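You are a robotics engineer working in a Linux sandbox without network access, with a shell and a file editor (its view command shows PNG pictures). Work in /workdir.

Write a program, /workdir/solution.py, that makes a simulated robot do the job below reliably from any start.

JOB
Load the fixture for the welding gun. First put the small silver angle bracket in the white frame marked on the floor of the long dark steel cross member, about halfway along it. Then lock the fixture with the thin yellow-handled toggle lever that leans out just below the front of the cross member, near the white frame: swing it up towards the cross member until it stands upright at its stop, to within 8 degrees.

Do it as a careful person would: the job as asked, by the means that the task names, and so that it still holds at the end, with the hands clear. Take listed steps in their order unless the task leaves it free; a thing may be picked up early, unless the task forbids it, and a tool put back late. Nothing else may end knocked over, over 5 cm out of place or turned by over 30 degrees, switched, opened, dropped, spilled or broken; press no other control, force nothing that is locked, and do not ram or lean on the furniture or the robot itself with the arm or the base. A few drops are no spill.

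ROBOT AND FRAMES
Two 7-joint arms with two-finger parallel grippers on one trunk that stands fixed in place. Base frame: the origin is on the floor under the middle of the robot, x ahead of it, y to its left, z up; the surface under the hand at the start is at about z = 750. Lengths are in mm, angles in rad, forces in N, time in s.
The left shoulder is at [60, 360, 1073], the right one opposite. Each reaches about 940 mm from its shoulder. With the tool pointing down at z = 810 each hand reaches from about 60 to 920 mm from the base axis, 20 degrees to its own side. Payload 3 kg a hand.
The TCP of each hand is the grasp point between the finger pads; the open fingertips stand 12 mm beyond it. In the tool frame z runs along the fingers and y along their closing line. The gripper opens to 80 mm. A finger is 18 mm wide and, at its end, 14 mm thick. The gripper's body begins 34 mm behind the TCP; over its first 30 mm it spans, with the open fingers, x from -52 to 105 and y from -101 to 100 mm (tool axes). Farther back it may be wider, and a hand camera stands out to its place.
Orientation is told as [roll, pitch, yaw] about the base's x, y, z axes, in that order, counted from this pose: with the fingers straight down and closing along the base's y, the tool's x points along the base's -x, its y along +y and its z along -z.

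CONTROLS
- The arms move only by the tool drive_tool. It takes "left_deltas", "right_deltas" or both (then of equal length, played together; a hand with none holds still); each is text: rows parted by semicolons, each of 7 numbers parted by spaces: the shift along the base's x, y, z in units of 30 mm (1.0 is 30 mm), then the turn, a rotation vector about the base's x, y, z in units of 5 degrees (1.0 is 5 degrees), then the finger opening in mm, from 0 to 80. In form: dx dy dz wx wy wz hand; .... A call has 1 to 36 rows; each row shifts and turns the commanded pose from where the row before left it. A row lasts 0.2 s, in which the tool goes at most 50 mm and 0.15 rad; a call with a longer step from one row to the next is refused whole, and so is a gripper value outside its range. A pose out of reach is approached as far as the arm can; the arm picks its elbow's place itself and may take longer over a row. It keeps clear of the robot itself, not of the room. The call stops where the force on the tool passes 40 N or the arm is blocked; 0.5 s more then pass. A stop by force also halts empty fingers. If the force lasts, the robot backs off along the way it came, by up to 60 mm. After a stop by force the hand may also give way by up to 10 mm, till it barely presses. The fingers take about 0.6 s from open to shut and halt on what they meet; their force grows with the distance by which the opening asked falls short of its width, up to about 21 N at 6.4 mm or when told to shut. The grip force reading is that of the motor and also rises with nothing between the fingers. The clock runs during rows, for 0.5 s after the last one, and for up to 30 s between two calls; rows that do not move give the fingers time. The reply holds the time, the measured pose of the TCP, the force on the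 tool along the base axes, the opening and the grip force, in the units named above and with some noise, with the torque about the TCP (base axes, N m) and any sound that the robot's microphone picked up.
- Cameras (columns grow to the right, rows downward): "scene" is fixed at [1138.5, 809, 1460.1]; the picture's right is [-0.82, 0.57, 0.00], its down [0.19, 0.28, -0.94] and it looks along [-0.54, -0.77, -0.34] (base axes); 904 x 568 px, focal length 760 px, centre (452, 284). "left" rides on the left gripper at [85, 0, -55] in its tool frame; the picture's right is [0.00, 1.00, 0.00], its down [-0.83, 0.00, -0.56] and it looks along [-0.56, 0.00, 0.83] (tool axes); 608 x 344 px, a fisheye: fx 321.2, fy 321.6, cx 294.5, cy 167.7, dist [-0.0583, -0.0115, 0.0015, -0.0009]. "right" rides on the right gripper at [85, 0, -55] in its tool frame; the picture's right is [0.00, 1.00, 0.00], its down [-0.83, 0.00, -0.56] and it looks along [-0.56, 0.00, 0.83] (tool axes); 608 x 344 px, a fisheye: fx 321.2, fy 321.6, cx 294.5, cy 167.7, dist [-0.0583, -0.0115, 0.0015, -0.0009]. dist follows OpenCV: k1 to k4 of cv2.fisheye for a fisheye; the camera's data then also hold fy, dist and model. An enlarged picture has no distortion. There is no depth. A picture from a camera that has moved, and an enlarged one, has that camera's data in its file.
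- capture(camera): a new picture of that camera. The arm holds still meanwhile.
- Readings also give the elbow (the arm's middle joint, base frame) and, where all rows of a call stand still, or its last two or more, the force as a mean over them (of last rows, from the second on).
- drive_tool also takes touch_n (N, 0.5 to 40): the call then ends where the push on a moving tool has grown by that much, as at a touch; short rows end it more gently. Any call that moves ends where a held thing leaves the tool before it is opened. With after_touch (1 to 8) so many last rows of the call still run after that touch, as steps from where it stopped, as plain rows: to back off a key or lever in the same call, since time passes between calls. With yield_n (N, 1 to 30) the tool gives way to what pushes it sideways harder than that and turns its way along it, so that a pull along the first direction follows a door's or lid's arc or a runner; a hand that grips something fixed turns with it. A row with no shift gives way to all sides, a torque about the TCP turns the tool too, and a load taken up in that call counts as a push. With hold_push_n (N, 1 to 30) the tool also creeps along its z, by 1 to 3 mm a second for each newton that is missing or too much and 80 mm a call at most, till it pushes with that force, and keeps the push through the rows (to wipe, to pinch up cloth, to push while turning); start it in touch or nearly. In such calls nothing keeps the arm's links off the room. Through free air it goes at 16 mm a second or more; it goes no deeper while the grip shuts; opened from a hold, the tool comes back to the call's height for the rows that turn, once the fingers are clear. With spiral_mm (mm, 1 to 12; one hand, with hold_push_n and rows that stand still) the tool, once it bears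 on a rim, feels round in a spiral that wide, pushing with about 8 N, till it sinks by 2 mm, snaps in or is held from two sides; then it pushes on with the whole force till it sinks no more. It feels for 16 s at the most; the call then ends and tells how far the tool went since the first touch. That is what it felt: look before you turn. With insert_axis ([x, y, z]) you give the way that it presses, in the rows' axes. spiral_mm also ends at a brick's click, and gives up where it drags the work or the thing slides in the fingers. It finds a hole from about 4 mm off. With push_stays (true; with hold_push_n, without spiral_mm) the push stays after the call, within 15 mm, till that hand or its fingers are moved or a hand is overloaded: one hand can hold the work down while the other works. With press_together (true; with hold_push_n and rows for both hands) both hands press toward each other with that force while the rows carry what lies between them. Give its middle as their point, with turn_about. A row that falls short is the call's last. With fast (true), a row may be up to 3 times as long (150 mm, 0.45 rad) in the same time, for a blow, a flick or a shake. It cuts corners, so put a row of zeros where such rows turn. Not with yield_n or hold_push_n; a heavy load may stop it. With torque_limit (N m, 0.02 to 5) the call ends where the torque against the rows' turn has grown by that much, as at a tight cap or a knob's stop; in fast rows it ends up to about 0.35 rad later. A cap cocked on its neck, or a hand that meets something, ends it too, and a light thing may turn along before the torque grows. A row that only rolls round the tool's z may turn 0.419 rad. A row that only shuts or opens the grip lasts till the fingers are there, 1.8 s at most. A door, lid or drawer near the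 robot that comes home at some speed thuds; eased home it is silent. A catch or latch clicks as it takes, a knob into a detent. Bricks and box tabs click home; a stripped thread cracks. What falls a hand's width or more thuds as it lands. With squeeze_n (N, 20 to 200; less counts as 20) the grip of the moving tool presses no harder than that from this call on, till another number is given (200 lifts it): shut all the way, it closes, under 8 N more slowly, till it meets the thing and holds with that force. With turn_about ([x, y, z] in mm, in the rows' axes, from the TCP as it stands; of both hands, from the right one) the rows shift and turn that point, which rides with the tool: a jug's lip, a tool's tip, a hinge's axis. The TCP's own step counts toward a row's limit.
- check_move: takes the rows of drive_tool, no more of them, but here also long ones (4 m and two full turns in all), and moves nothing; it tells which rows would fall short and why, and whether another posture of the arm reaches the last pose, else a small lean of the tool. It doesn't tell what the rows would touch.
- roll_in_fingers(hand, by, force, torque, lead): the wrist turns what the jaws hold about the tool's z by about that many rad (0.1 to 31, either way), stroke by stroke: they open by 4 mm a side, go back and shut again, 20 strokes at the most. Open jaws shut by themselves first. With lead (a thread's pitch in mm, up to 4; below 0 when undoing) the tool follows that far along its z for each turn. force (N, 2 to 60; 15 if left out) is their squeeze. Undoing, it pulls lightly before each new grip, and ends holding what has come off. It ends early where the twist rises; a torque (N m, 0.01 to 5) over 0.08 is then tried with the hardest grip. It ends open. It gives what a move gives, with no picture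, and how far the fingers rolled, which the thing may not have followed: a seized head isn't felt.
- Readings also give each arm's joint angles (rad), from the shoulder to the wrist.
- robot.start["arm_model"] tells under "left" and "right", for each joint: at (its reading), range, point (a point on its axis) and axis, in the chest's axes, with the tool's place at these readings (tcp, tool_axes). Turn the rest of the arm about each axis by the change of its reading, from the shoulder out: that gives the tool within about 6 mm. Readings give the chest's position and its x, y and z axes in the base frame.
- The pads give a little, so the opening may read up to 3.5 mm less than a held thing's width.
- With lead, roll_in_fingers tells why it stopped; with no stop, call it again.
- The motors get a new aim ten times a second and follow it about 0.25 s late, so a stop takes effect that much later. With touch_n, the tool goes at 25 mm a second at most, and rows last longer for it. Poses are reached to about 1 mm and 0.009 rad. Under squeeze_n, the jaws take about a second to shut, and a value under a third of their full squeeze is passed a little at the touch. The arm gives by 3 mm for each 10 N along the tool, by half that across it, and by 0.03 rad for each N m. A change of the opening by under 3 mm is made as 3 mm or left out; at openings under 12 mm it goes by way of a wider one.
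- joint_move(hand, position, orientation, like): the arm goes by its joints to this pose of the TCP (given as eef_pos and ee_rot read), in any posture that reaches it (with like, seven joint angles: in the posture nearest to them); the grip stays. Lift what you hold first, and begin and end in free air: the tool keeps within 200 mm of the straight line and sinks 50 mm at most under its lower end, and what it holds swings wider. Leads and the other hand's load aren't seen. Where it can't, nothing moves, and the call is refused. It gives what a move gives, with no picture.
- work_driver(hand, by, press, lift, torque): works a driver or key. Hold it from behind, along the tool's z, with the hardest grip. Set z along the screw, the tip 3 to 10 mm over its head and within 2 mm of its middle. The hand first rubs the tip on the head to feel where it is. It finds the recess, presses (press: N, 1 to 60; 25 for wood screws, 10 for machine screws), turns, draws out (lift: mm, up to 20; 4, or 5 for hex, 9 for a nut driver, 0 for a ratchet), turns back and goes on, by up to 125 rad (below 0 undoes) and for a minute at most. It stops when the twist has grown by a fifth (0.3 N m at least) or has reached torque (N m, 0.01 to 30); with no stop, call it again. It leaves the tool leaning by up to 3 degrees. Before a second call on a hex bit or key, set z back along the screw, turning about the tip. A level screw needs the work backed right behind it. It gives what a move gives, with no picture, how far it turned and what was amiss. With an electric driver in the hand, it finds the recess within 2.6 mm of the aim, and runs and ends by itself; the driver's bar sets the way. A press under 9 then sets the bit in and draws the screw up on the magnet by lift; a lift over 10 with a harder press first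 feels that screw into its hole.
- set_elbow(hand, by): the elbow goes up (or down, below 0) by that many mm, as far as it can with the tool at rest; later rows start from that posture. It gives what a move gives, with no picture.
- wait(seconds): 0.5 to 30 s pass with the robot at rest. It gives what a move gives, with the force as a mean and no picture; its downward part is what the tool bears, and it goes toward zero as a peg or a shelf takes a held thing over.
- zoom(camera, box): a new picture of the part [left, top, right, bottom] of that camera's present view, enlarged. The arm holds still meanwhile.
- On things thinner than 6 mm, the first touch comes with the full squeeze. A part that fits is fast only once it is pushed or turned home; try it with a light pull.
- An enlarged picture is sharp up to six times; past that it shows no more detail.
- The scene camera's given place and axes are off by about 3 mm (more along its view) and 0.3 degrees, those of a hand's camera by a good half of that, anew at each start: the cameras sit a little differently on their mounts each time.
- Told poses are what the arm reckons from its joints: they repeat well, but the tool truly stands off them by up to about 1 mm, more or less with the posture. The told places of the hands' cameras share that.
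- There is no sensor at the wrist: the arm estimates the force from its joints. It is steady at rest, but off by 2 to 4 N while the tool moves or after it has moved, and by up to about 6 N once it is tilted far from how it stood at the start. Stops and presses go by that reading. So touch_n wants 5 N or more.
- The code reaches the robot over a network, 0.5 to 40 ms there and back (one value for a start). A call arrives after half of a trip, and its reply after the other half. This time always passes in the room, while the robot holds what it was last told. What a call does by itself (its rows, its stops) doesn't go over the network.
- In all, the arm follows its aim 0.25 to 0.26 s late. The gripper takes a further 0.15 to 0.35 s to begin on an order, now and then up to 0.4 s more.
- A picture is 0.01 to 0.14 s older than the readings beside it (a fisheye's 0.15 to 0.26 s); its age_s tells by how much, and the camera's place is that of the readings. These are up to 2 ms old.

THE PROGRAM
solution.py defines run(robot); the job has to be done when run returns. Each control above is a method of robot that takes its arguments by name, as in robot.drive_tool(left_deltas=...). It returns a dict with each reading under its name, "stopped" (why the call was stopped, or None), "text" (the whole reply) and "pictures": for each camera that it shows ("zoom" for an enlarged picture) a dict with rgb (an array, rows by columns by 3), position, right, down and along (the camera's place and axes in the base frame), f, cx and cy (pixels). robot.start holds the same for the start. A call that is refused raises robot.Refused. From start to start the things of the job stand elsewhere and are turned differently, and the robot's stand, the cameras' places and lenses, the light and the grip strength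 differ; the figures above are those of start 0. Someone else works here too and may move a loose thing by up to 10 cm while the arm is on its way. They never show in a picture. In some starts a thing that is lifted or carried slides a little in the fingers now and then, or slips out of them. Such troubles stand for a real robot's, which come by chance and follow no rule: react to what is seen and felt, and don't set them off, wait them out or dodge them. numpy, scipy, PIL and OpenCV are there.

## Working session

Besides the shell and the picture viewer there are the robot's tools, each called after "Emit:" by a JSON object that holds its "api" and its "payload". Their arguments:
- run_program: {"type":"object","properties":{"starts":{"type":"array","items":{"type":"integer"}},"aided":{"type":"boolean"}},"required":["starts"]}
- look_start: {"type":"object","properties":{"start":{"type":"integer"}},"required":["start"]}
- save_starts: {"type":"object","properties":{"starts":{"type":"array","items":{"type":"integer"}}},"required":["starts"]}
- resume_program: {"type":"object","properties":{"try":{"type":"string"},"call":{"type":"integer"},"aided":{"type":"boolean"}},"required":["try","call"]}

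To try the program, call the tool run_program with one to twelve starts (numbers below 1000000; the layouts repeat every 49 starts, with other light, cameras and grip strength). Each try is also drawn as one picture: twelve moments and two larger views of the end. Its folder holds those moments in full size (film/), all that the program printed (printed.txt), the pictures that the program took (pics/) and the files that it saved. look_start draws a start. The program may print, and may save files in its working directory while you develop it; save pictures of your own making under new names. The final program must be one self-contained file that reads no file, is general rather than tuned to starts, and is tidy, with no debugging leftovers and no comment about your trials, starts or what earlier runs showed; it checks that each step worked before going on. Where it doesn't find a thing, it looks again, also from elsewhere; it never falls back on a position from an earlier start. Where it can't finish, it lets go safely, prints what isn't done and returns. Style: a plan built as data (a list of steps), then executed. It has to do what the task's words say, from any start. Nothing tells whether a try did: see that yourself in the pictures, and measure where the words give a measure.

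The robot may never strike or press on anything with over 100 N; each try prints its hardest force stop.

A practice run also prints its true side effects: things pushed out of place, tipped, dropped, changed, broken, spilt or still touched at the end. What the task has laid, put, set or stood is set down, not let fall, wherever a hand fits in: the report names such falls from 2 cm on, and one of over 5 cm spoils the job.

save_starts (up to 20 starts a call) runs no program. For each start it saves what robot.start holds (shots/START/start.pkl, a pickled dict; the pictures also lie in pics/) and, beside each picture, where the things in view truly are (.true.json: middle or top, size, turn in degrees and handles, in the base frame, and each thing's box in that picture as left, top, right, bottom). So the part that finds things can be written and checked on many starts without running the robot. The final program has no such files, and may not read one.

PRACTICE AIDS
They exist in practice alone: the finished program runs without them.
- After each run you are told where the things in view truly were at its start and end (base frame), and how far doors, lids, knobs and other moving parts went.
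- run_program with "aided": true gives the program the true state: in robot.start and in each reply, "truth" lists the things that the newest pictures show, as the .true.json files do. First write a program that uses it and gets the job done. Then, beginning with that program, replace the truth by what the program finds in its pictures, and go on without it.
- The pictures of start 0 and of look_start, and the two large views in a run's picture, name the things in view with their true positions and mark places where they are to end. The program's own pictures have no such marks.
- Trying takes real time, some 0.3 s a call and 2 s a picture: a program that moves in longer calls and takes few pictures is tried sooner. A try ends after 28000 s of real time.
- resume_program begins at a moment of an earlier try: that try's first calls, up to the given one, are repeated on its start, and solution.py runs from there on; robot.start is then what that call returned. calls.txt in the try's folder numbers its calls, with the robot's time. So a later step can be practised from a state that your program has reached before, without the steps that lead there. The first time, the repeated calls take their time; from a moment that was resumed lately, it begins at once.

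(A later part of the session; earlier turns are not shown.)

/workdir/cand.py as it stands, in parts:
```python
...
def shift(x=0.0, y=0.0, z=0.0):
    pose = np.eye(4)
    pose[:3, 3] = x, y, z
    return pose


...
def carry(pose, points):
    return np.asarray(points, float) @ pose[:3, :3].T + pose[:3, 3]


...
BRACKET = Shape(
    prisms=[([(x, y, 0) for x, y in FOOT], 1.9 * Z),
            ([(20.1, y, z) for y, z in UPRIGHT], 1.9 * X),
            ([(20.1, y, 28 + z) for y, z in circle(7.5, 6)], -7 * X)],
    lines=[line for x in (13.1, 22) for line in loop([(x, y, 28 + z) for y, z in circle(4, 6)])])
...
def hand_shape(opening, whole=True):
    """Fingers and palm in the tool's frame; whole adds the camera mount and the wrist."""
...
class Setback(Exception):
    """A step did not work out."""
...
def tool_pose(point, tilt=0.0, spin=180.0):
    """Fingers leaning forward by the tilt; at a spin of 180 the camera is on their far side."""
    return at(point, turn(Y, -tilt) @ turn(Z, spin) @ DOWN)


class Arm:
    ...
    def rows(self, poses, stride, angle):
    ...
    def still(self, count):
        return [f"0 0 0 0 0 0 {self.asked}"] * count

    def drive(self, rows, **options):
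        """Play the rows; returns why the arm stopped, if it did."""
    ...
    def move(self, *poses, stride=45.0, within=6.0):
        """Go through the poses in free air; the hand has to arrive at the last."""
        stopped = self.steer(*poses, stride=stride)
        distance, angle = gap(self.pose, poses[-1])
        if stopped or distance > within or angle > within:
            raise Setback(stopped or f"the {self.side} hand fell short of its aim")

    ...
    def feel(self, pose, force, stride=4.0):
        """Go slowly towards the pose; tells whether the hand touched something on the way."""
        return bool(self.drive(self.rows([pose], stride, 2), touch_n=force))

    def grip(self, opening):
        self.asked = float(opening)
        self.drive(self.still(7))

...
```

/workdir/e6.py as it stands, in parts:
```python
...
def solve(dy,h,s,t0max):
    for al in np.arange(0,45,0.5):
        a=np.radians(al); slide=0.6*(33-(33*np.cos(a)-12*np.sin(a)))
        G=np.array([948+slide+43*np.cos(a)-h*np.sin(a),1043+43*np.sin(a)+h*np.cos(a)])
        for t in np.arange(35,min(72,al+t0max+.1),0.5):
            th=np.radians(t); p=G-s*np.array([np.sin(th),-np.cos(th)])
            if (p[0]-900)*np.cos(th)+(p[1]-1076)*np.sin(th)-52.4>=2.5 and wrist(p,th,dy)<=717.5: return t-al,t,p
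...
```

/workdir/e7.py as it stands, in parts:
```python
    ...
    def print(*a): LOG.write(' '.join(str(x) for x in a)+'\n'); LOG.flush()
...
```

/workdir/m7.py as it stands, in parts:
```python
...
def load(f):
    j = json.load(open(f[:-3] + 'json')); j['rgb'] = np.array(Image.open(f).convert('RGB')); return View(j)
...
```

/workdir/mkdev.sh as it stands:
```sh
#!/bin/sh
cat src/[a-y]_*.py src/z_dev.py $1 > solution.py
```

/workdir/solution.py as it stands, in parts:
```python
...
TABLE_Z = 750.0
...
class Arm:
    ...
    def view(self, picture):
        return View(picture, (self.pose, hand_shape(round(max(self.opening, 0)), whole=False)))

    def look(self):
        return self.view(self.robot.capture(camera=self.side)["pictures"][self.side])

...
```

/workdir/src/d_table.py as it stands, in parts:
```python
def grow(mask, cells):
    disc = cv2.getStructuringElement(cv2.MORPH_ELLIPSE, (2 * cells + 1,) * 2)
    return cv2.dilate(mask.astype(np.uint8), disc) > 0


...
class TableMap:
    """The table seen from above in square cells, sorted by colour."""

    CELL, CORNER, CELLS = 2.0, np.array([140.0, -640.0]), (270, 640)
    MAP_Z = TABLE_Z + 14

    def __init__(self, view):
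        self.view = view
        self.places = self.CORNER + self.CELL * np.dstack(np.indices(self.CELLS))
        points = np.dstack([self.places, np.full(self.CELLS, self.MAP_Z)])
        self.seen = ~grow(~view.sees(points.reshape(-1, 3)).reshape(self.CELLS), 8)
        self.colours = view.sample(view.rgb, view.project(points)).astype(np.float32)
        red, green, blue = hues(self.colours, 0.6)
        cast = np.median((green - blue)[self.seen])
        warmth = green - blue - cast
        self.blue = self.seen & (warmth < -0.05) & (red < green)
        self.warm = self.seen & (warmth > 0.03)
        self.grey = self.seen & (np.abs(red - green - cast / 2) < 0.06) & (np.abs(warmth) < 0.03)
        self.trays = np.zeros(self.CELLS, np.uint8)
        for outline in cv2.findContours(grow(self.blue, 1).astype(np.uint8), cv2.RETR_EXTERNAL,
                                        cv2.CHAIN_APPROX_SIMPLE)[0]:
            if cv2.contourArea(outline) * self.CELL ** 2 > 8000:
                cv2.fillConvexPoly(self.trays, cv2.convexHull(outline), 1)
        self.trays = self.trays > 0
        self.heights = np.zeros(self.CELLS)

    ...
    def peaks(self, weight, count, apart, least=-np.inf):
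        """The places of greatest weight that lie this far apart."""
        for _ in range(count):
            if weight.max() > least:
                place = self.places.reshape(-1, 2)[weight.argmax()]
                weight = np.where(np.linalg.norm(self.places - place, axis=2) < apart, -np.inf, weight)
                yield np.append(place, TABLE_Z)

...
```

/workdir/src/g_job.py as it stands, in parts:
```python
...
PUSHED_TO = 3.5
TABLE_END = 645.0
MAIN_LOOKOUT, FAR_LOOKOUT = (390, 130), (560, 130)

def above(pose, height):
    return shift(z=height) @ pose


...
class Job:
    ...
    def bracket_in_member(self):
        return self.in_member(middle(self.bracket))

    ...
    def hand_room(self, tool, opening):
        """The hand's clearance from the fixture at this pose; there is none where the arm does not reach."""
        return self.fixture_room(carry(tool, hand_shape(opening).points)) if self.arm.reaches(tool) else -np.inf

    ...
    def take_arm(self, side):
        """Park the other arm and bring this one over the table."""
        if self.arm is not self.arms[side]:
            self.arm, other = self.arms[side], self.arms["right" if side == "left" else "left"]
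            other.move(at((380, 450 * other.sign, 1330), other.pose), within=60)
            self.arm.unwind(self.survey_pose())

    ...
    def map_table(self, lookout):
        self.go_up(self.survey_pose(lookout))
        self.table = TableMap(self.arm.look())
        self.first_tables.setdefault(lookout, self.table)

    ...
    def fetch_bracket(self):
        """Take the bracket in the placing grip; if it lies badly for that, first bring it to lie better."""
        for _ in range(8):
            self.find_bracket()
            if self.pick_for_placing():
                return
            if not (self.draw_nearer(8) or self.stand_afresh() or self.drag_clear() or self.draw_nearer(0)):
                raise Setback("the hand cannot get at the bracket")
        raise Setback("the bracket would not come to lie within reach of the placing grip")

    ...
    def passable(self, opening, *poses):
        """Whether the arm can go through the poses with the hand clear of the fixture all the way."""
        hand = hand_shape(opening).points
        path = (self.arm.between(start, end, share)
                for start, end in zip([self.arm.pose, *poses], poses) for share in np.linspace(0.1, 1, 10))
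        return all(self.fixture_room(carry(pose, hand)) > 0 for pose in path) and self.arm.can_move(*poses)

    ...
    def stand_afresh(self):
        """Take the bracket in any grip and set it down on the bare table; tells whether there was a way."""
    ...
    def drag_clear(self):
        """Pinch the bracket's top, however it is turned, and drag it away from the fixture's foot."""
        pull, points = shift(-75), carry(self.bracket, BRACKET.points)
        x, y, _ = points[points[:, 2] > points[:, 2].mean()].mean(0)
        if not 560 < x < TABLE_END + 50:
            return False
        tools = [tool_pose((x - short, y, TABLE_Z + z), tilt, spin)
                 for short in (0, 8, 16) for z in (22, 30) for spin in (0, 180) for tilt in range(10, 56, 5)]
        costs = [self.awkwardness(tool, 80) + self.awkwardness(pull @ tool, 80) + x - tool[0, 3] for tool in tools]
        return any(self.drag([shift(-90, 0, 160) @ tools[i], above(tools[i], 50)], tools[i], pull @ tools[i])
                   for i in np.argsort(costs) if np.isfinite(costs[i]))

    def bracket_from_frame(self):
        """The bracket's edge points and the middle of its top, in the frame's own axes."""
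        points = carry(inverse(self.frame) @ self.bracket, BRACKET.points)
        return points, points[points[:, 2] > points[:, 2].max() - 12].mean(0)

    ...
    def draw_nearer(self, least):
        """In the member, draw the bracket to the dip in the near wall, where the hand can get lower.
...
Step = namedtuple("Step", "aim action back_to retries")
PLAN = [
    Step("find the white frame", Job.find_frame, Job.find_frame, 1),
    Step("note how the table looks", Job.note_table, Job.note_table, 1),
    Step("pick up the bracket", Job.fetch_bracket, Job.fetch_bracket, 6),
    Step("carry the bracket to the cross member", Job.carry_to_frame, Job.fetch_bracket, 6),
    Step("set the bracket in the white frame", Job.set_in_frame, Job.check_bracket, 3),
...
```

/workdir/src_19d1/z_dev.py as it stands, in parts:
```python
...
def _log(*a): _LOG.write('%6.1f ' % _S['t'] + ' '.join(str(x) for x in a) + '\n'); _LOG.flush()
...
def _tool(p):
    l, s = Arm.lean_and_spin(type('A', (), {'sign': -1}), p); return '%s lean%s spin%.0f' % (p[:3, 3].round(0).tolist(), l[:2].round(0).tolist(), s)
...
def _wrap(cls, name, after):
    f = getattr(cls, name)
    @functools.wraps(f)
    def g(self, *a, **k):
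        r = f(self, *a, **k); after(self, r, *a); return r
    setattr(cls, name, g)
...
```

View /workdir/v/foot0.png

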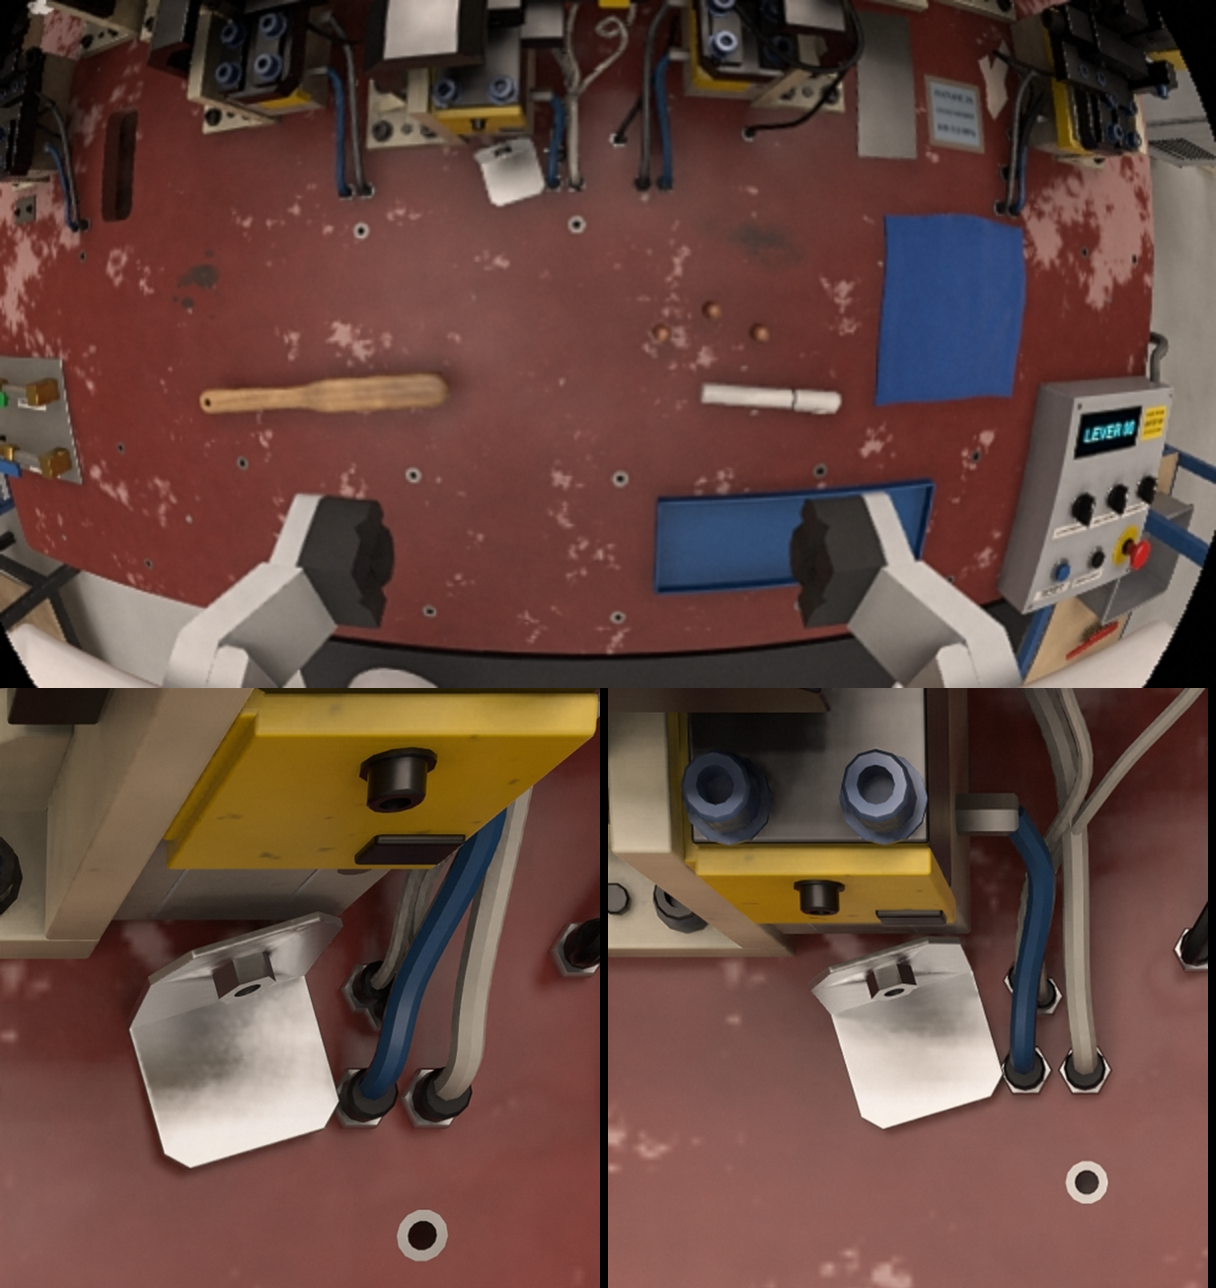

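```bash
cd /workdir; head -5 runs/059_start0/log.txt | cut -c1-200; python3 - <<'E'
import json, numpy as np
def cam(n): return json.load(open(f'runs/059_start0/pics/{n}_zoom.json'))
def ray(c,u,v):
    u*=608/600; v*=608/600
    d=np.array(c['along'])+np.array(c['right'])*(u-c['cx'])/c['f']+np.array(c['down'])*(v-c['cy'])/c['f']
    return np.array(c['position']),d/np.linalg.norm(d)
def tri(a,b):
    A=np.zeros((3,3));B=np.zeros(3)
    for o,d in (a,b):
        P=np.eye(3)-np.outer(d,d);A+=P;B+=P@o
    p=np.linalg.solve(A,B); return p.round(1), round(np.linalg.norm(np.cross(p-a[0],a[1])),1)
a,b=cam(146),cam(144)
for n,p,q in [('plate LL',(170,180),(122,235)),('plate TL',(258,28),(89,186)),('plate TR',(597,35),(323,186)),('knob tip',(392,108),(211,220)),('hose blue',(368,412),(416,383)),('hose grey',(440,412),(477,383)),('toeL',(190,478),(277,440)),('toeR',(338,415),(395,383)),('post foot',(95,255),(182,248))]:
    print(n,tri(ray(a,*p),ray(b,*q)))
E
for d in 059_start0 059_start5000 056_start5510; do echo $d; grep -n -E 'capture' runs/$d/calls.txt | cut -c1-80 | head -14; done; cat p14.py
```

```text
  11.2   search frame 9 1 [970.3, 217.6, 1069.2] t0.0 y-90.0 0.78 282
  32.5    changed [] | true [320.0, -85.0, 775.0] t0 y-90.0
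  32.5   search bracket 180 1 [321.4, -88.9, 771.5] t0.4 y-89.8 0.71 135
  32.5   legs [321.4, -88.9, 771.5] t0.4 y-89.8 0.71 135
  32.5    sighted [322. -82.] of [[322.0, -82.0], [340.0, -46.0], [322.0, -122.0], [474.0, -640.0]]
plate LL (array([694.6, 234. , 844.7]), np.float64(1.2))
plate TL (array([699.1, 231.1, 897.1]), np.float64(1.1))
plate TR (array([698.7, 173.4, 896.6]), np.float64(0.6))
knob tip (array([692.4, 203.1, 884.2]), np.float64(0.0))
hose blue (array([663.2, 157.5, 757.1]), np.float64(0.6))
hose grey (array([663.3, 137.2, 755.9]), np.float64(0.5))
toeL (array([645.4, 204.8, 753.5]), np.float64(0.0))
toeR (array([663.2, 164.6, 753.9]), np.float64(0.9))
post foot (array([705.8, 233.9, 755.5]), np.float64(1.8))
059_start0
13:13 23.7 s capture
20:20 32.5 s capture
47:47 81.2 s capture
54:54 88.7 s capture
67:67 164.9 s capture
84:84 193.8 s capture
98:98 269.4 s capture
115:115 299.6 s capture
059_start5000
13:13 23.9 s capture
20:20 32.7 s capture
47:47 81.1 s capture
54:54 88.7 s capture
82:82 153.8 s capture
89:89 161.4 s capture
114:114 215.8 s capture
141:141 262.4 s capture
148:148 270.1 s capture
170:170 332.9 s capture
185:185 386.1 s capture
204:204 418.0 s capture
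056_start5510
14:14 23.3 s capture
45:45 65.4 s capture
93:93 136.5 s capture
105:105 205.2 s capture
125:125 307.6 s capture
137:137 384.8 s capture
155:155 460.7 s capture
165:165 499.9 s capture
185:185 605.1 s capture
197:197 678.6 s capture
215:215 757.0 s capture
227:227 830.7 s capture
247:247 923.9 s capture
259:259 982.3 s capture
_wrap(Job, 'drag', lambda j, r, w, t, e, *o: r and _log('   dragged', _tool(t), '->', _tool(e), 'now', _tool(j.arm.pose)))
_gs = TableMap.grey_spots
def _spots(self, first, count=4):
    if not _S.get('given'):
        _S['given'] = 1; return [np.array([664., 238, 751.5])]
    return _gs(self, first, count)
TableMap.grey_spots = _spots
_run1 = run
def run(robot):
    pics = {s: robot.capture(camera=s)['pictures'][s] for s in ('left', 'right')}
    robot.start = dict(robot.start, pictures=pics, arm_model={s: {'point': [[60, 360 * g, 0]]} for s, g in (('left', 1), ('right', -1))})
    _run1(robot)
def _frame(job):
    job.frame = shift(970, 270, 1044); job.take_arm('left'); job.lookouts.rotate(1)
PLAN[0] = Step('frame', _frame, _frame, 0)
PLAN[1] = PLAN[1]._replace(retries=0)
del PLAN[2:]
```

```bash
cd /workdir; cut -c1-220 runs/058_start5510/log.txt | tail -20; cat runs/058_start5510/printed.txt | tail; grep -E 'search frame' runs/059_*/log.txt | cut -c1-140; sed -n 44,48p runs/059_start0/calls.txt | cut -c1-200;  sed -n 138,143p runs/059_start5000/calls.txt | cut -c1-200
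```

```text
 148.4   legs [667.1, 234.9, 774.4] t90.2 y-160.4 0.59 89
 159.3   search bracket 180 2 [666.5, 234.1, 777.2] t90.0 y168.4 0.59 82
 159.3   legs [666.5, 234.1, 777.2] t90.0 y168.4 0.62 92
 159.3   search bracket 2600 2 [666.2, 238.3, 774.7] t94.0 y-82.7 0.49 39
 159.3   legs [666.2, 238.3, 774.7] t94.0 y-82.7 0.52 48
 159.3 found [666.5, 234.1, 777.2] t90.0 y168.4 | true [668.0, 234.0, 775.0] t90 y-118.0
 188.6   stop: stopped in row 13 (left hand): the force on the tool changed by as much as was asked; the 
 200.2    dragged [659.0, 248.0, 780.0] lean[0.0, -30.0] spin0 -> [584.0, 248.0, 780.0] lean[0.0, -30.0] spin0 now [585.0, 249.0, 832.0] lean[-0.0, -30.0] spin-0
 200.2 slid True [585.0, 249.0, 832.0] lean[-0.0, -30.0] spin-0
 215.6   search bracket 180 1 [581.8, 232.8, 772.2] t89.5 y-2.0 0.71 106
 215.6   legs [581.8, 232.8, 772.2] t89.5 y-2.0 0.71 106
 221.2   search bracket 180 2 [582.4, 231.4, 778.4] t91.1 y-167.1 0.69 104
 221.2   legs [582.4, 231.4, 778.4] t91.1 y-167.1 0.70 106
 221.2 found [582.4, 231.4, 778.4] t91.1 y-167.1 | true [584.0, 231.0, 775.0] t90 y-156.0
 221.2 route [580.0, 252.0, 798.0] lean[0.0, -41.0] spin0 w 2 -> [483.0, 194.0, 774.0] lean[50.0, -0.0] spin-90 2 4 cost 5.1
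 236.1   search bracket 1 1 [582.7, 230.2, 777.2] t89.8 y-34.3 0.65 85
 236.1 track [582.7, 230.2, 777.2] t89.8 y-34.0 0.65 | true [584.0, 231.0, 775.0] t90 y-156.0
 240.2   move failed [583.0, 251.0, 827.0] lean[0.0, -39.0] spin1 aim [581.0, 251.0, 797.0] lean[0.0, -40.0] spin0 [-2.553, -0.531, 2.855, 2.553, 0.195, -0.574, 0.199]
 240.2 == fetch_bracket the left hand fell short of its aim  last fit [582.7, 230.2, 777.2] t89.8 y-34.0 0.65 | true [584.0, 231.0, 775.0] t90 y-156.0 [-2.6, -0.5, 2.9, 2.6, 0.2, -0.6, 0.2] (177s real)
 251.1 == put_aside ok  [0.5, -0.7, 0.1, 2.4, -0.2, 1.1, -2.4] (12s real)
Could not pick up the bracket: the left hand fell short of its aim
Not done: pick up the bracket
runs/059_start0/log.txt:  11.2   search frame 9 1 [970.3, 217.6, 1069.2] t0.0 y-90.0 0.78 282
runs/059_start4583/log.txt:  11.0   search frame 9 1 [971.2, 320.3, 1065.7] t0.0 y-90.1 0.76 266
runs/059_start5000/log.txt:  11.0   search frame 9 1 [968.3, 218.7, 1066.1] t0.0 y-90.2 0.77 278
runs/059_start5357/log.txt:  11.3   search frame 9 1 [965.8, 270.8, 1068.8] t0.0 y-90.0 0.75 264
44 77.9 s joint_move
45 79.2 s drive_tool
46 81.1 s drive_tool
47 81.2 s capture
48 83.1 s drive_tool
138 259.1 s joint_move
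139 260.5 s drive_tool
140 262.4 s drive_tool
141 262.4 s capture
142 264.4 s drive_tool
143 265.9 s drive_tool
```

```bash
cd /workdir; python3 - <<'E'
import re
p='src/g_job.py'; s=open(p).read()
s=s.replace('''            if not (self.draw_nearer(8) or self.stand_afresh() or self.drag_clear() or self.draw_nearer(0)):
                raise Setback("the hand cannot get at the bracket")
''','''            if not (self.draw_nearer(8) or self.stand_afresh() or self.draw_nearer(0)
                    or self.drag_clear() or self.rake_clear()):
                raise Setback("the hand cannot get at the bracket")
''')
s=s.replace('''    def bracket_from_frame(self):
''','''    def rake_clear(self):
        """Where the bracket's top is out of reach, bear on its near end with the fingertips and draw it out."""
        arm, points = self.arm, carry(self.bracket, BRACKET.points)
        near = points[points[:, 0] < points[:, 0].min() + 18]
        tool = tool_pose((near[:, 0].mean(), near[:, 1].mean(), near[:, 2].max()), 22, 0) @ shift(-9, 0, -12)
        way_in = [shift(-90, 0, 160) @ tool, shift(-20, 0, 12) @ tool]
        if self.bracket_in_member() or tool[0, 3] < 560 or self.hand_room(shift(-8) @ tool, 0) < 0:
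            return False
        if not self.passable(0, *way_in, shift(-RAKED_BY) @ tool):
            return False
        arm.grip(0)
        arm.move(*way_in)
        arm.feel(above(tool, 12), 8)
        if arm.feel(above(tool, -10), 6, stride=2):
            arm.drive(arm.still(5) + arm.rows([shift(-RAKED_BY) @ arm.pose], 4, 2), hold_push_n=8)
        arm.move(shift(-15, 0, 60) @ arm.pose, stride=15)
        return True

    def bracket_from_frame(self):
''')
s=s.replace('''TABLE_END = 645.0
''','''TABLE_END, RAKED_BY = 645.0, 65.0
''')
open(p,'w').write(s)
E
cat > p16.py <<'E'
_wrap(Job, 'drag', lambda j, r, w, t, e, *o: r and _log('   dragged', _tool(t), '->', _tool(e), 'now', _tool(j.arm.pose)))
_wrap(Job, 'rake_clear', lambda j, r: _log('   raked', r, 'now', _tool(j.arm.pose)))
_wrap(Arm, 'feel', lambda a, r, *p: _log('   feel', r, _tool(a.pose), a.reading[a.side + '_ft_force']))
_gs = TableMap.grey_spots
def _spots(self, first, count=4):
    if not _S.get('given'):
        _S['given'] = 1; return [np.array([*_S['truth']['reinforcing bracket']['centre'][:2], 750])]
    return [np.array([*_S['truth']['reinforcing bracket']['centre'][:2], 750])]
TableMap.grey_spots = _spots
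_run1 = run
def run(robot):
    pics = {s: robot.capture(camera=s)['pictures'][s] for s in ('left', 'right')}
    for t in robot.capture(camera='left').get('truth', []): _S['truth'][t['name']] = t
    robot.start = dict(robot.start, pictures=pics, arm_model={s: {'point': [[60, 360 * g, 0]]} for s, g in (('left', 1), ('right', -1))})
    _run1(robot)
def _frame(job):
    job.frame = shift(*FRAME_AT); job.take_arm('left'); job.map_table(MAIN_LOOKOUT); job.lookouts.rotate(-1)
PLAN[0] = Step('frame', _frame, _frame, 0)
PLAN[1] = PLAN[2]._replace(retries=1)
del PLAN[2:]
FRAME_AT = (970.3, 218, 1046)
E
python3 - <<'E'
import subprocess
src=subprocess.check_output('cat /workdir/src/[a-y]_*.py',shell=True).decode()
exec(src)
t=tool_pose((655,195,752),22,0)@shift(-9,0,-12)
print(t.round(2)); h=carry(t,hand_shape(0).corners); print(h.min(0),h.max(0)); print(h[np.argsort(h[:,2])[:6]])
t=tool_pose((655,195,752),22,0)@shift(9,0,-12)
print(t.round(2)); h=carry(t,hand_shape(0).corners); print(h.min(0),h.max(0)); print(h[np.argsort(h[:,2])[:6]])
E
```

```text
[[-9.3000e-01  0.0000e+00  3.7000e-01  6.5885e+02]
 [ 0.0000e+00  1.0000e+00  0.0000e+00  1.9500e+02]
 [-3.7000e-01  0.0000e+00 -9.3000e-01  7.6650e+02]
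 [ 0.0000e+00  0.0000e+00  0.0000e+00  1.0000e+00]]
[518.76387346  94.         752.        ] [ 689.83103271  296.         1032.57078325]
[[655. 181. 752.]
 [655. 181. 752.]
 [655. 195. 752.]
 [655. 181. 752.]
 [655. 195. 752.]
 [655. 195. 752.]]
[[-9.3000e-01  0.0000e+00  3.7000e-01  6.4216e+02]
 [ 0.0000e+00  1.0000e+00  0.0000e+00  1.9500e+02]
 [-3.7000e-01  0.0000e+00 -9.3000e-01  7.5975e+02]
 [ 0.0000e+00  0.0000e+00  0.0000e+00  1.0000e+00]]
[502.07456407  94.         745.25708132] [ 673.14172333  296.         1025.82786457]
[[638.31069062 181.         745.25708132]
 [638.31069062 181.         745.25708132]
 [638.31069062 195.         745.25708132]
 [638.31069062 181.         745.25708132]
 [638.31069062 195.         745.25708132]
 [638.31069062 195.         745.25708132]]
```

```bash
cd /workdir; sed -i 's/near\[:, 2\].max()), 22, 0)/near[:, 2].max()), 24, 0)/; s/self.hand_room(shift(-8) @ tool, 0)/self.hand_room(shift(-10) @ tool, 0)/' src/g_job.py; ./mkdev.sh p16.py; python3 -c "import ast;ast.parse(open('solution.py').read())"
```

```text
(no output)
```

Emit:
{"api": "resume_program", "payload": {"try": "059_start0", "call": 47, "aided": true}}

```text
start 0: the program ran to its end; ended at 183 s after 57 calls; force stops 0; side effects: bracket is still touched; picture: runs/060_start0/film.png
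truly, at the start (base frame, mm): reinforcing bracket middle [320.0, -85.0, 775.0], turned -90.0 degrees; white frame in the cross member top [970.0, 220.0, 1043.0], turned -90.0 degrees; yellow toggle lever middle [779.0, 116.0, 992.0], turned to 60.0 degrees (shut 0.0, open 60.0)
truly, at the end (base frame, mm): reinforcing bracket middle [444.0, 150.0, 1164.0], turned -90.0 degrees; white frame in the cross member top [970.0, 220.0, 1043.0], turned -90.0 degrees; yellow toggle lever middle [779.0, 116.0, 992.0], turned to 60.0 degrees (shut 0.0, open 60.0); worn electrode cap middle [530.0, 65.0, 761.0], turned -90.0 degrees; worn electrode cap middle [550.0, 20.0, 761.0], turned -90.0 degrees
truly, parts that move: yellow toggle lever turns from 0 (shut) to 60 (open) degrees: 60 at the start, 60 to 60 on the way, 60 at the end; green weld button slides from 0 (shut) to 4 (open) mm: -0 at the start, -0 to -0 on the way, -0 at the end; white jaw button slides from 0 (shut) to 4 (open) mm: -0 at the start, -0 to -0 on the way, -0 at the end; inner left clamp arm turns from -3 (shut) to 100 (open) degrees: -0.4 at the start, -0.4 to -0.4 on the way, -0.4 at the end; clamp switch turns from 0 (shut) to 60 (open) degrees: 0 at the start, 0 to 0 on the way, 0 at the end; blue reset button slides from 0 (shut) to 4 (open) mm: -0 at the start, -0 to -0 on the way, -0 at the end; weld switch turns from 0 (shut) to 60 (open) degrees: 0 at the start, 0 to 0 on the way, 0 at the end; zero count button slides from 0 (shut) to 4 (open) mm: -0 at the start, -0 to -0 on the way, -0 at the end
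Could not pick up the bracket: the left hand fell short of its aim
The bracket is in the white frame and the lever is locked.
```

```bash
cd /workdir; grep -v -E 'search|legs' runs/060_start0/log.txt | cut -c1-240
```

```text
  90.6 == _frame ok  [0.5, -0.7, 0.1, 2.4, -0.2, 1.1, -2.4] (15s real)
 105.4 found [673.2, 194.0, 773.5] t6.4 y-73.5 | true [671.0, 196.0, 774.0] t7 y-74.0
 105.4 slid False [540.0, 307.0, 1060.0] lean[0.0, -26.0] spin180
 122.4    feel False [655.0, 194.0, 783.0] lean[-0.0, -24.0] spin0 [-1.8, 0.5, 0.1]
 125.0   stop: stopped in row 11 (left hand): the force on the tool changed by as much as was asked; the 
 125.0    feel True [656.0, 193.0, 770.0] lean[-0.0, -24.0] spin0 [-1.0, 0.9, 1.2]
 132.1   move failed [580.0, 193.0, 820.0] lean[0.0, -24.0] spin0 aim [582.0, 193.0, 827.0] lean[-0.0, -24.0] spin0 [-0.333, 0.503, 0.532, 2.269, -1.567, 0.286, 1.599]
 132.1 == fetch_bracket the left hand fell short of its aim  last fit [670.3, 196.8, 782.3] t83.1 y106.2 0.37 | true [671.0, 196.0, 774.0] t7 y-74.0 [-0.3, 0.5, 0.5, 2.3, -1.6, 0.3, 1.6] (71s real)
 142.3 == put_aside ok  [0.5, -0.7, 0.1, 2.4, -0.2, 1.1, -2.4] (13s real)
 157.2 found [611.4, 193.5, 770.2] t0.4 y-72.0 | true [609.0, 196.0, 772.0] t0 y-72.0
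 157.2 route [628.0, 199.0, 786.0] lean[14.0, -43.0] spin198 w 50 -> [462.0, 150.0, 1180.0] lean[0.0, -42.0] spin180 2 3 cost 2.5
 167.2 track [609.5, 194.7, 770.9] t0.5 y-72.3 0.77 | true [609.0, 196.0, 772.0] t0 y-72.0
 171.4    feel False [626.0, 200.0, 788.0] lean[14.0, -43.0] spin198 [-1.0, -1.0, 2.1]
 172.8 track [609.3, 194.9, 771.6] t0.5 y-72.2 0.78 | true [609.0, 196.0, 772.0] t0 y-72.0
 183.0 == fetch_bracket ok  [0.4, -0.6, 0.1, 2.6, -0.5, 0.6, -2.2] (69s real)
```

Emit:
{"api": "resume_program", "payload": {"try": "059_start5000", "call": 141, "aided": true}}

```text
start 5000: the program ran to its end; ended at 360 s after 57 calls; force stops 0; side effects: bracket is still touched; bracket was dropped, not set down; picture: runs/061_start5000/film.png
truly, at the start (base frame, mm): reinforcing bracket middle [320.0, -26.0, 775.0], turned -90.0 degrees; white frame in the cross member top [970.0, 220.0, 1043.0], turned -90.0 degrees; yellow toggle lever middle [779.0, 116.0, 992.0], turned to 60.0 degrees (shut 0.0, open 60.0)
truly, at the end (base frame, mm): reinforcing bracket middle [458.0, 166.0, 1164.0], turned -90.0 degrees; white frame in the cross member top [970.0, 220.0, 1043.0], turned -90.0 degrees; yellow toggle lever middle [779.0, 116.0, 992.0], turned to 60.0 degrees (shut 0.0, open 60.0); worn electrode cap middle [530.0, 65.0, 761.0], turned -90.0 degrees
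truly, parts that move: yellow toggle lever turns from 0 (shut) to 60 (open) degrees: 60 at the start, 60 to 60 on the way, 60 at the end; inner left clamp arm turns from -3 (shut) to 100 (open) degrees: -0.4 at the start, -0.4 to -0.4 on the way, -0.4 at the end; clamp switch turns from 0 (shut) to 60 (open) degrees: 0 at the start, 0 to 0 on the way, 0 at the end; blue reset button slides from 0 (shut) to 4 (open) mm: -0 at the start, -0 to -0 on the way, -0 at the end; weld switch turns from 0 (shut) to 60 (open) degrees: 0 at the start, 0 to 0 on the way, 0 at the end
Could not pick up the bracket: the left hand fell short of its aim
The bracket is in the white frame and the lever is locked.
```

```bash
cd /workdir; grep -v -E 'search|legs' runs/061_start5000/log.txt | cut -c1-240
```

```text
 271.8 == _frame ok  [0.6, -0.7, 0.1, 2.4, -0.2, 1.1, -2.4] (15s real)
 286.7 found [667.9, 211.5, 772.2] t1.0 y-100.9 | true [669.0, 212.0, 772.0] t0 y-101.0
 286.7 slid False [540.0, 322.0, 1061.0] lean[0.0, -26.0] spin180
 302.6    feel False [653.0, 212.0, 779.0] lean[0.0, -24.0] spin0 [1.2, -0.1, 0.5]
 305.0   stop: stopped in row 9 (left hand): the force on the tool changed by as much as was asked; the c
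 305.0    feel True [653.0, 212.0, 767.0] lean[0.0, -24.0] spin0 [2.3, -0.2, 1.8]
 312.1   move failed [577.0, 212.0, 819.0] lean[0.0, -24.0] spin0 aim [580.0, 212.0, 827.0] lean[0.0, -24.0] spin0 [-0.401, 0.501, 0.559, 2.288, -1.62, 0.279, 1.609]
 312.1 == fetch_bracket the left hand fell short of its aim  last fit [668.0, 209.8, 769.5] t90.8 y78.9 0.38 | true [669.0, 212.0, 772.0] t0 y-101.0 [-0.4, 0.5, 0.6, 2.3, -1.6, 0.3, 1.6] (76s real)
 322.5 == put_aside ok  [0.5, -0.7, 0.1, 2.4, -0.2, 1.1, -2.4] (17s real)
 335.8 found [609.0, 212.3, 772.1] t0.9 y-101.1 | true [610.0, 213.0, 772.0] t0 y-101.0
 335.8 route [626.0, 209.0, 788.0] lean[-8.0, -44.0] spin169 w 50 -> [476.0, 166.0, 1180.0] lean[0.0, -42.0] spin180 2 3 cost 2.7
 344.2 track [609.3, 211.4, 771.3] t0.2 y-101.3 0.78 | true [610.0, 213.0, 772.0] t0 y-101.0
 348.5    feel False [626.0, 208.0, 787.0] lean[-9.0, -43.0] spin169 [3.7, -0.1, 0.9]
 349.9 track [609.7, 211.4, 772.4] t0.2 y-101.2 0.74 | true [610.0, 213.0, 772.0] t0 y-101.0
 359.8 == fetch_bracket ok  [0.4, -0.6, 0.1, 2.6, -0.5, 0.5, -2.3] (69s real)
```

```bash
cd /workdir; python3 - <<'E'
p='src/g_job.py'; s=open(p).read()
old=s[s.index('    def rake_clear(self):'):s.index('    def bracket_from_frame(self):')]
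new='''    def rake_clear(self):
        """Where the bracket's top is out of reach, bear on its near end with the fingertips and draw it out."""
        arm, pull, points = self.arm, shift(-65), carry(self.bracket, BRACKET.points)
        near = points[points[:, 0] < points[:, 0].min() + 18]
        tool = tool_pose((*near[:, :2].mean(0), near[:, 2].max()), 24, 0) @ shift(-9, 0, -12)
        way_in = [shift(-90, 0, 160) @ tool, shift(-20, 0, 12) @ tool]
        if not (FIXTURE_FOOT[0] < tool[0, 3] < FIXTURE_FOOT[1] and self.hand_room(shift(-10) @ tool, 0) > 0
                and self.passable(0, *way_in, pull @ tool)):
            return False
        arm.grip(0)
        arm.move(*way_in)
        if not arm.feel(above(tool, 12), 8) and arm.feel(above(tool, -10), 6, stride=2):
            arm.drive(arm.still(5) + arm.rows([pull @ arm.pose], 4, 2), hold_push_n=8)
        arm.move(shift(-15, 0, 60) @ arm.pose, stride=15, within=25)
        return True

'''
s=s.replace(old,new)
s=s.replace('TABLE_END, RAKED_BY = 645.0, 65.0\n','TABLE_END, FIXTURE_FOOT = 645.0, (560.0, 695.0)\n')
s=s.replace('if not 560 < x < TABLE_END + 50:','if not FIXTURE_FOOT[0] < x < FIXTURE_FOOT[1]:')
s=s.replace('self.table = TableMap(self.arm.look())','self.table = TableMap(self.arm.look(), self.arm.shoulder)')
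open(p,'w').write(s)
p='src/d_table.py'; s=open(p).read()
s=s.replace('''    MAP_Z = TABLE_Z + 14

    def __init__(self, view):''','''    MAP_Z, REACH = TABLE_Z + 14, 900.0

    def __init__(self, view, shoulder):''')
s=s.replace('''        self.seen = ~grow(~view.sees''','''        self.in_reach = np.linalg.norm(points - shoulder, axis=2) < self.REACH
        self.seen = ~grow(~view.sees''')
s=s.replace('''        """The places of greatest weight that lie this far apart."""
''','''        """The places in the arm's reach that have the greatest weight and lie this far apart."""
        weight = np.where(self.in_reach, weight, -np.inf)
''')
open(p,'w').write(s)
E
cat src/[a-y]_*.py > solution.py; awk 'length>120' solution.py; python3 -m pyflakes solution.py 2>&1 | head; wc -l solution.py; md5sum solution.py; python3 -c "exec(open('solution.py').read())"
```

```text
python3.13: No module named pyflakes
1267 solution.py
306842109635ea856c6deb14d3756daa  solution.py
```

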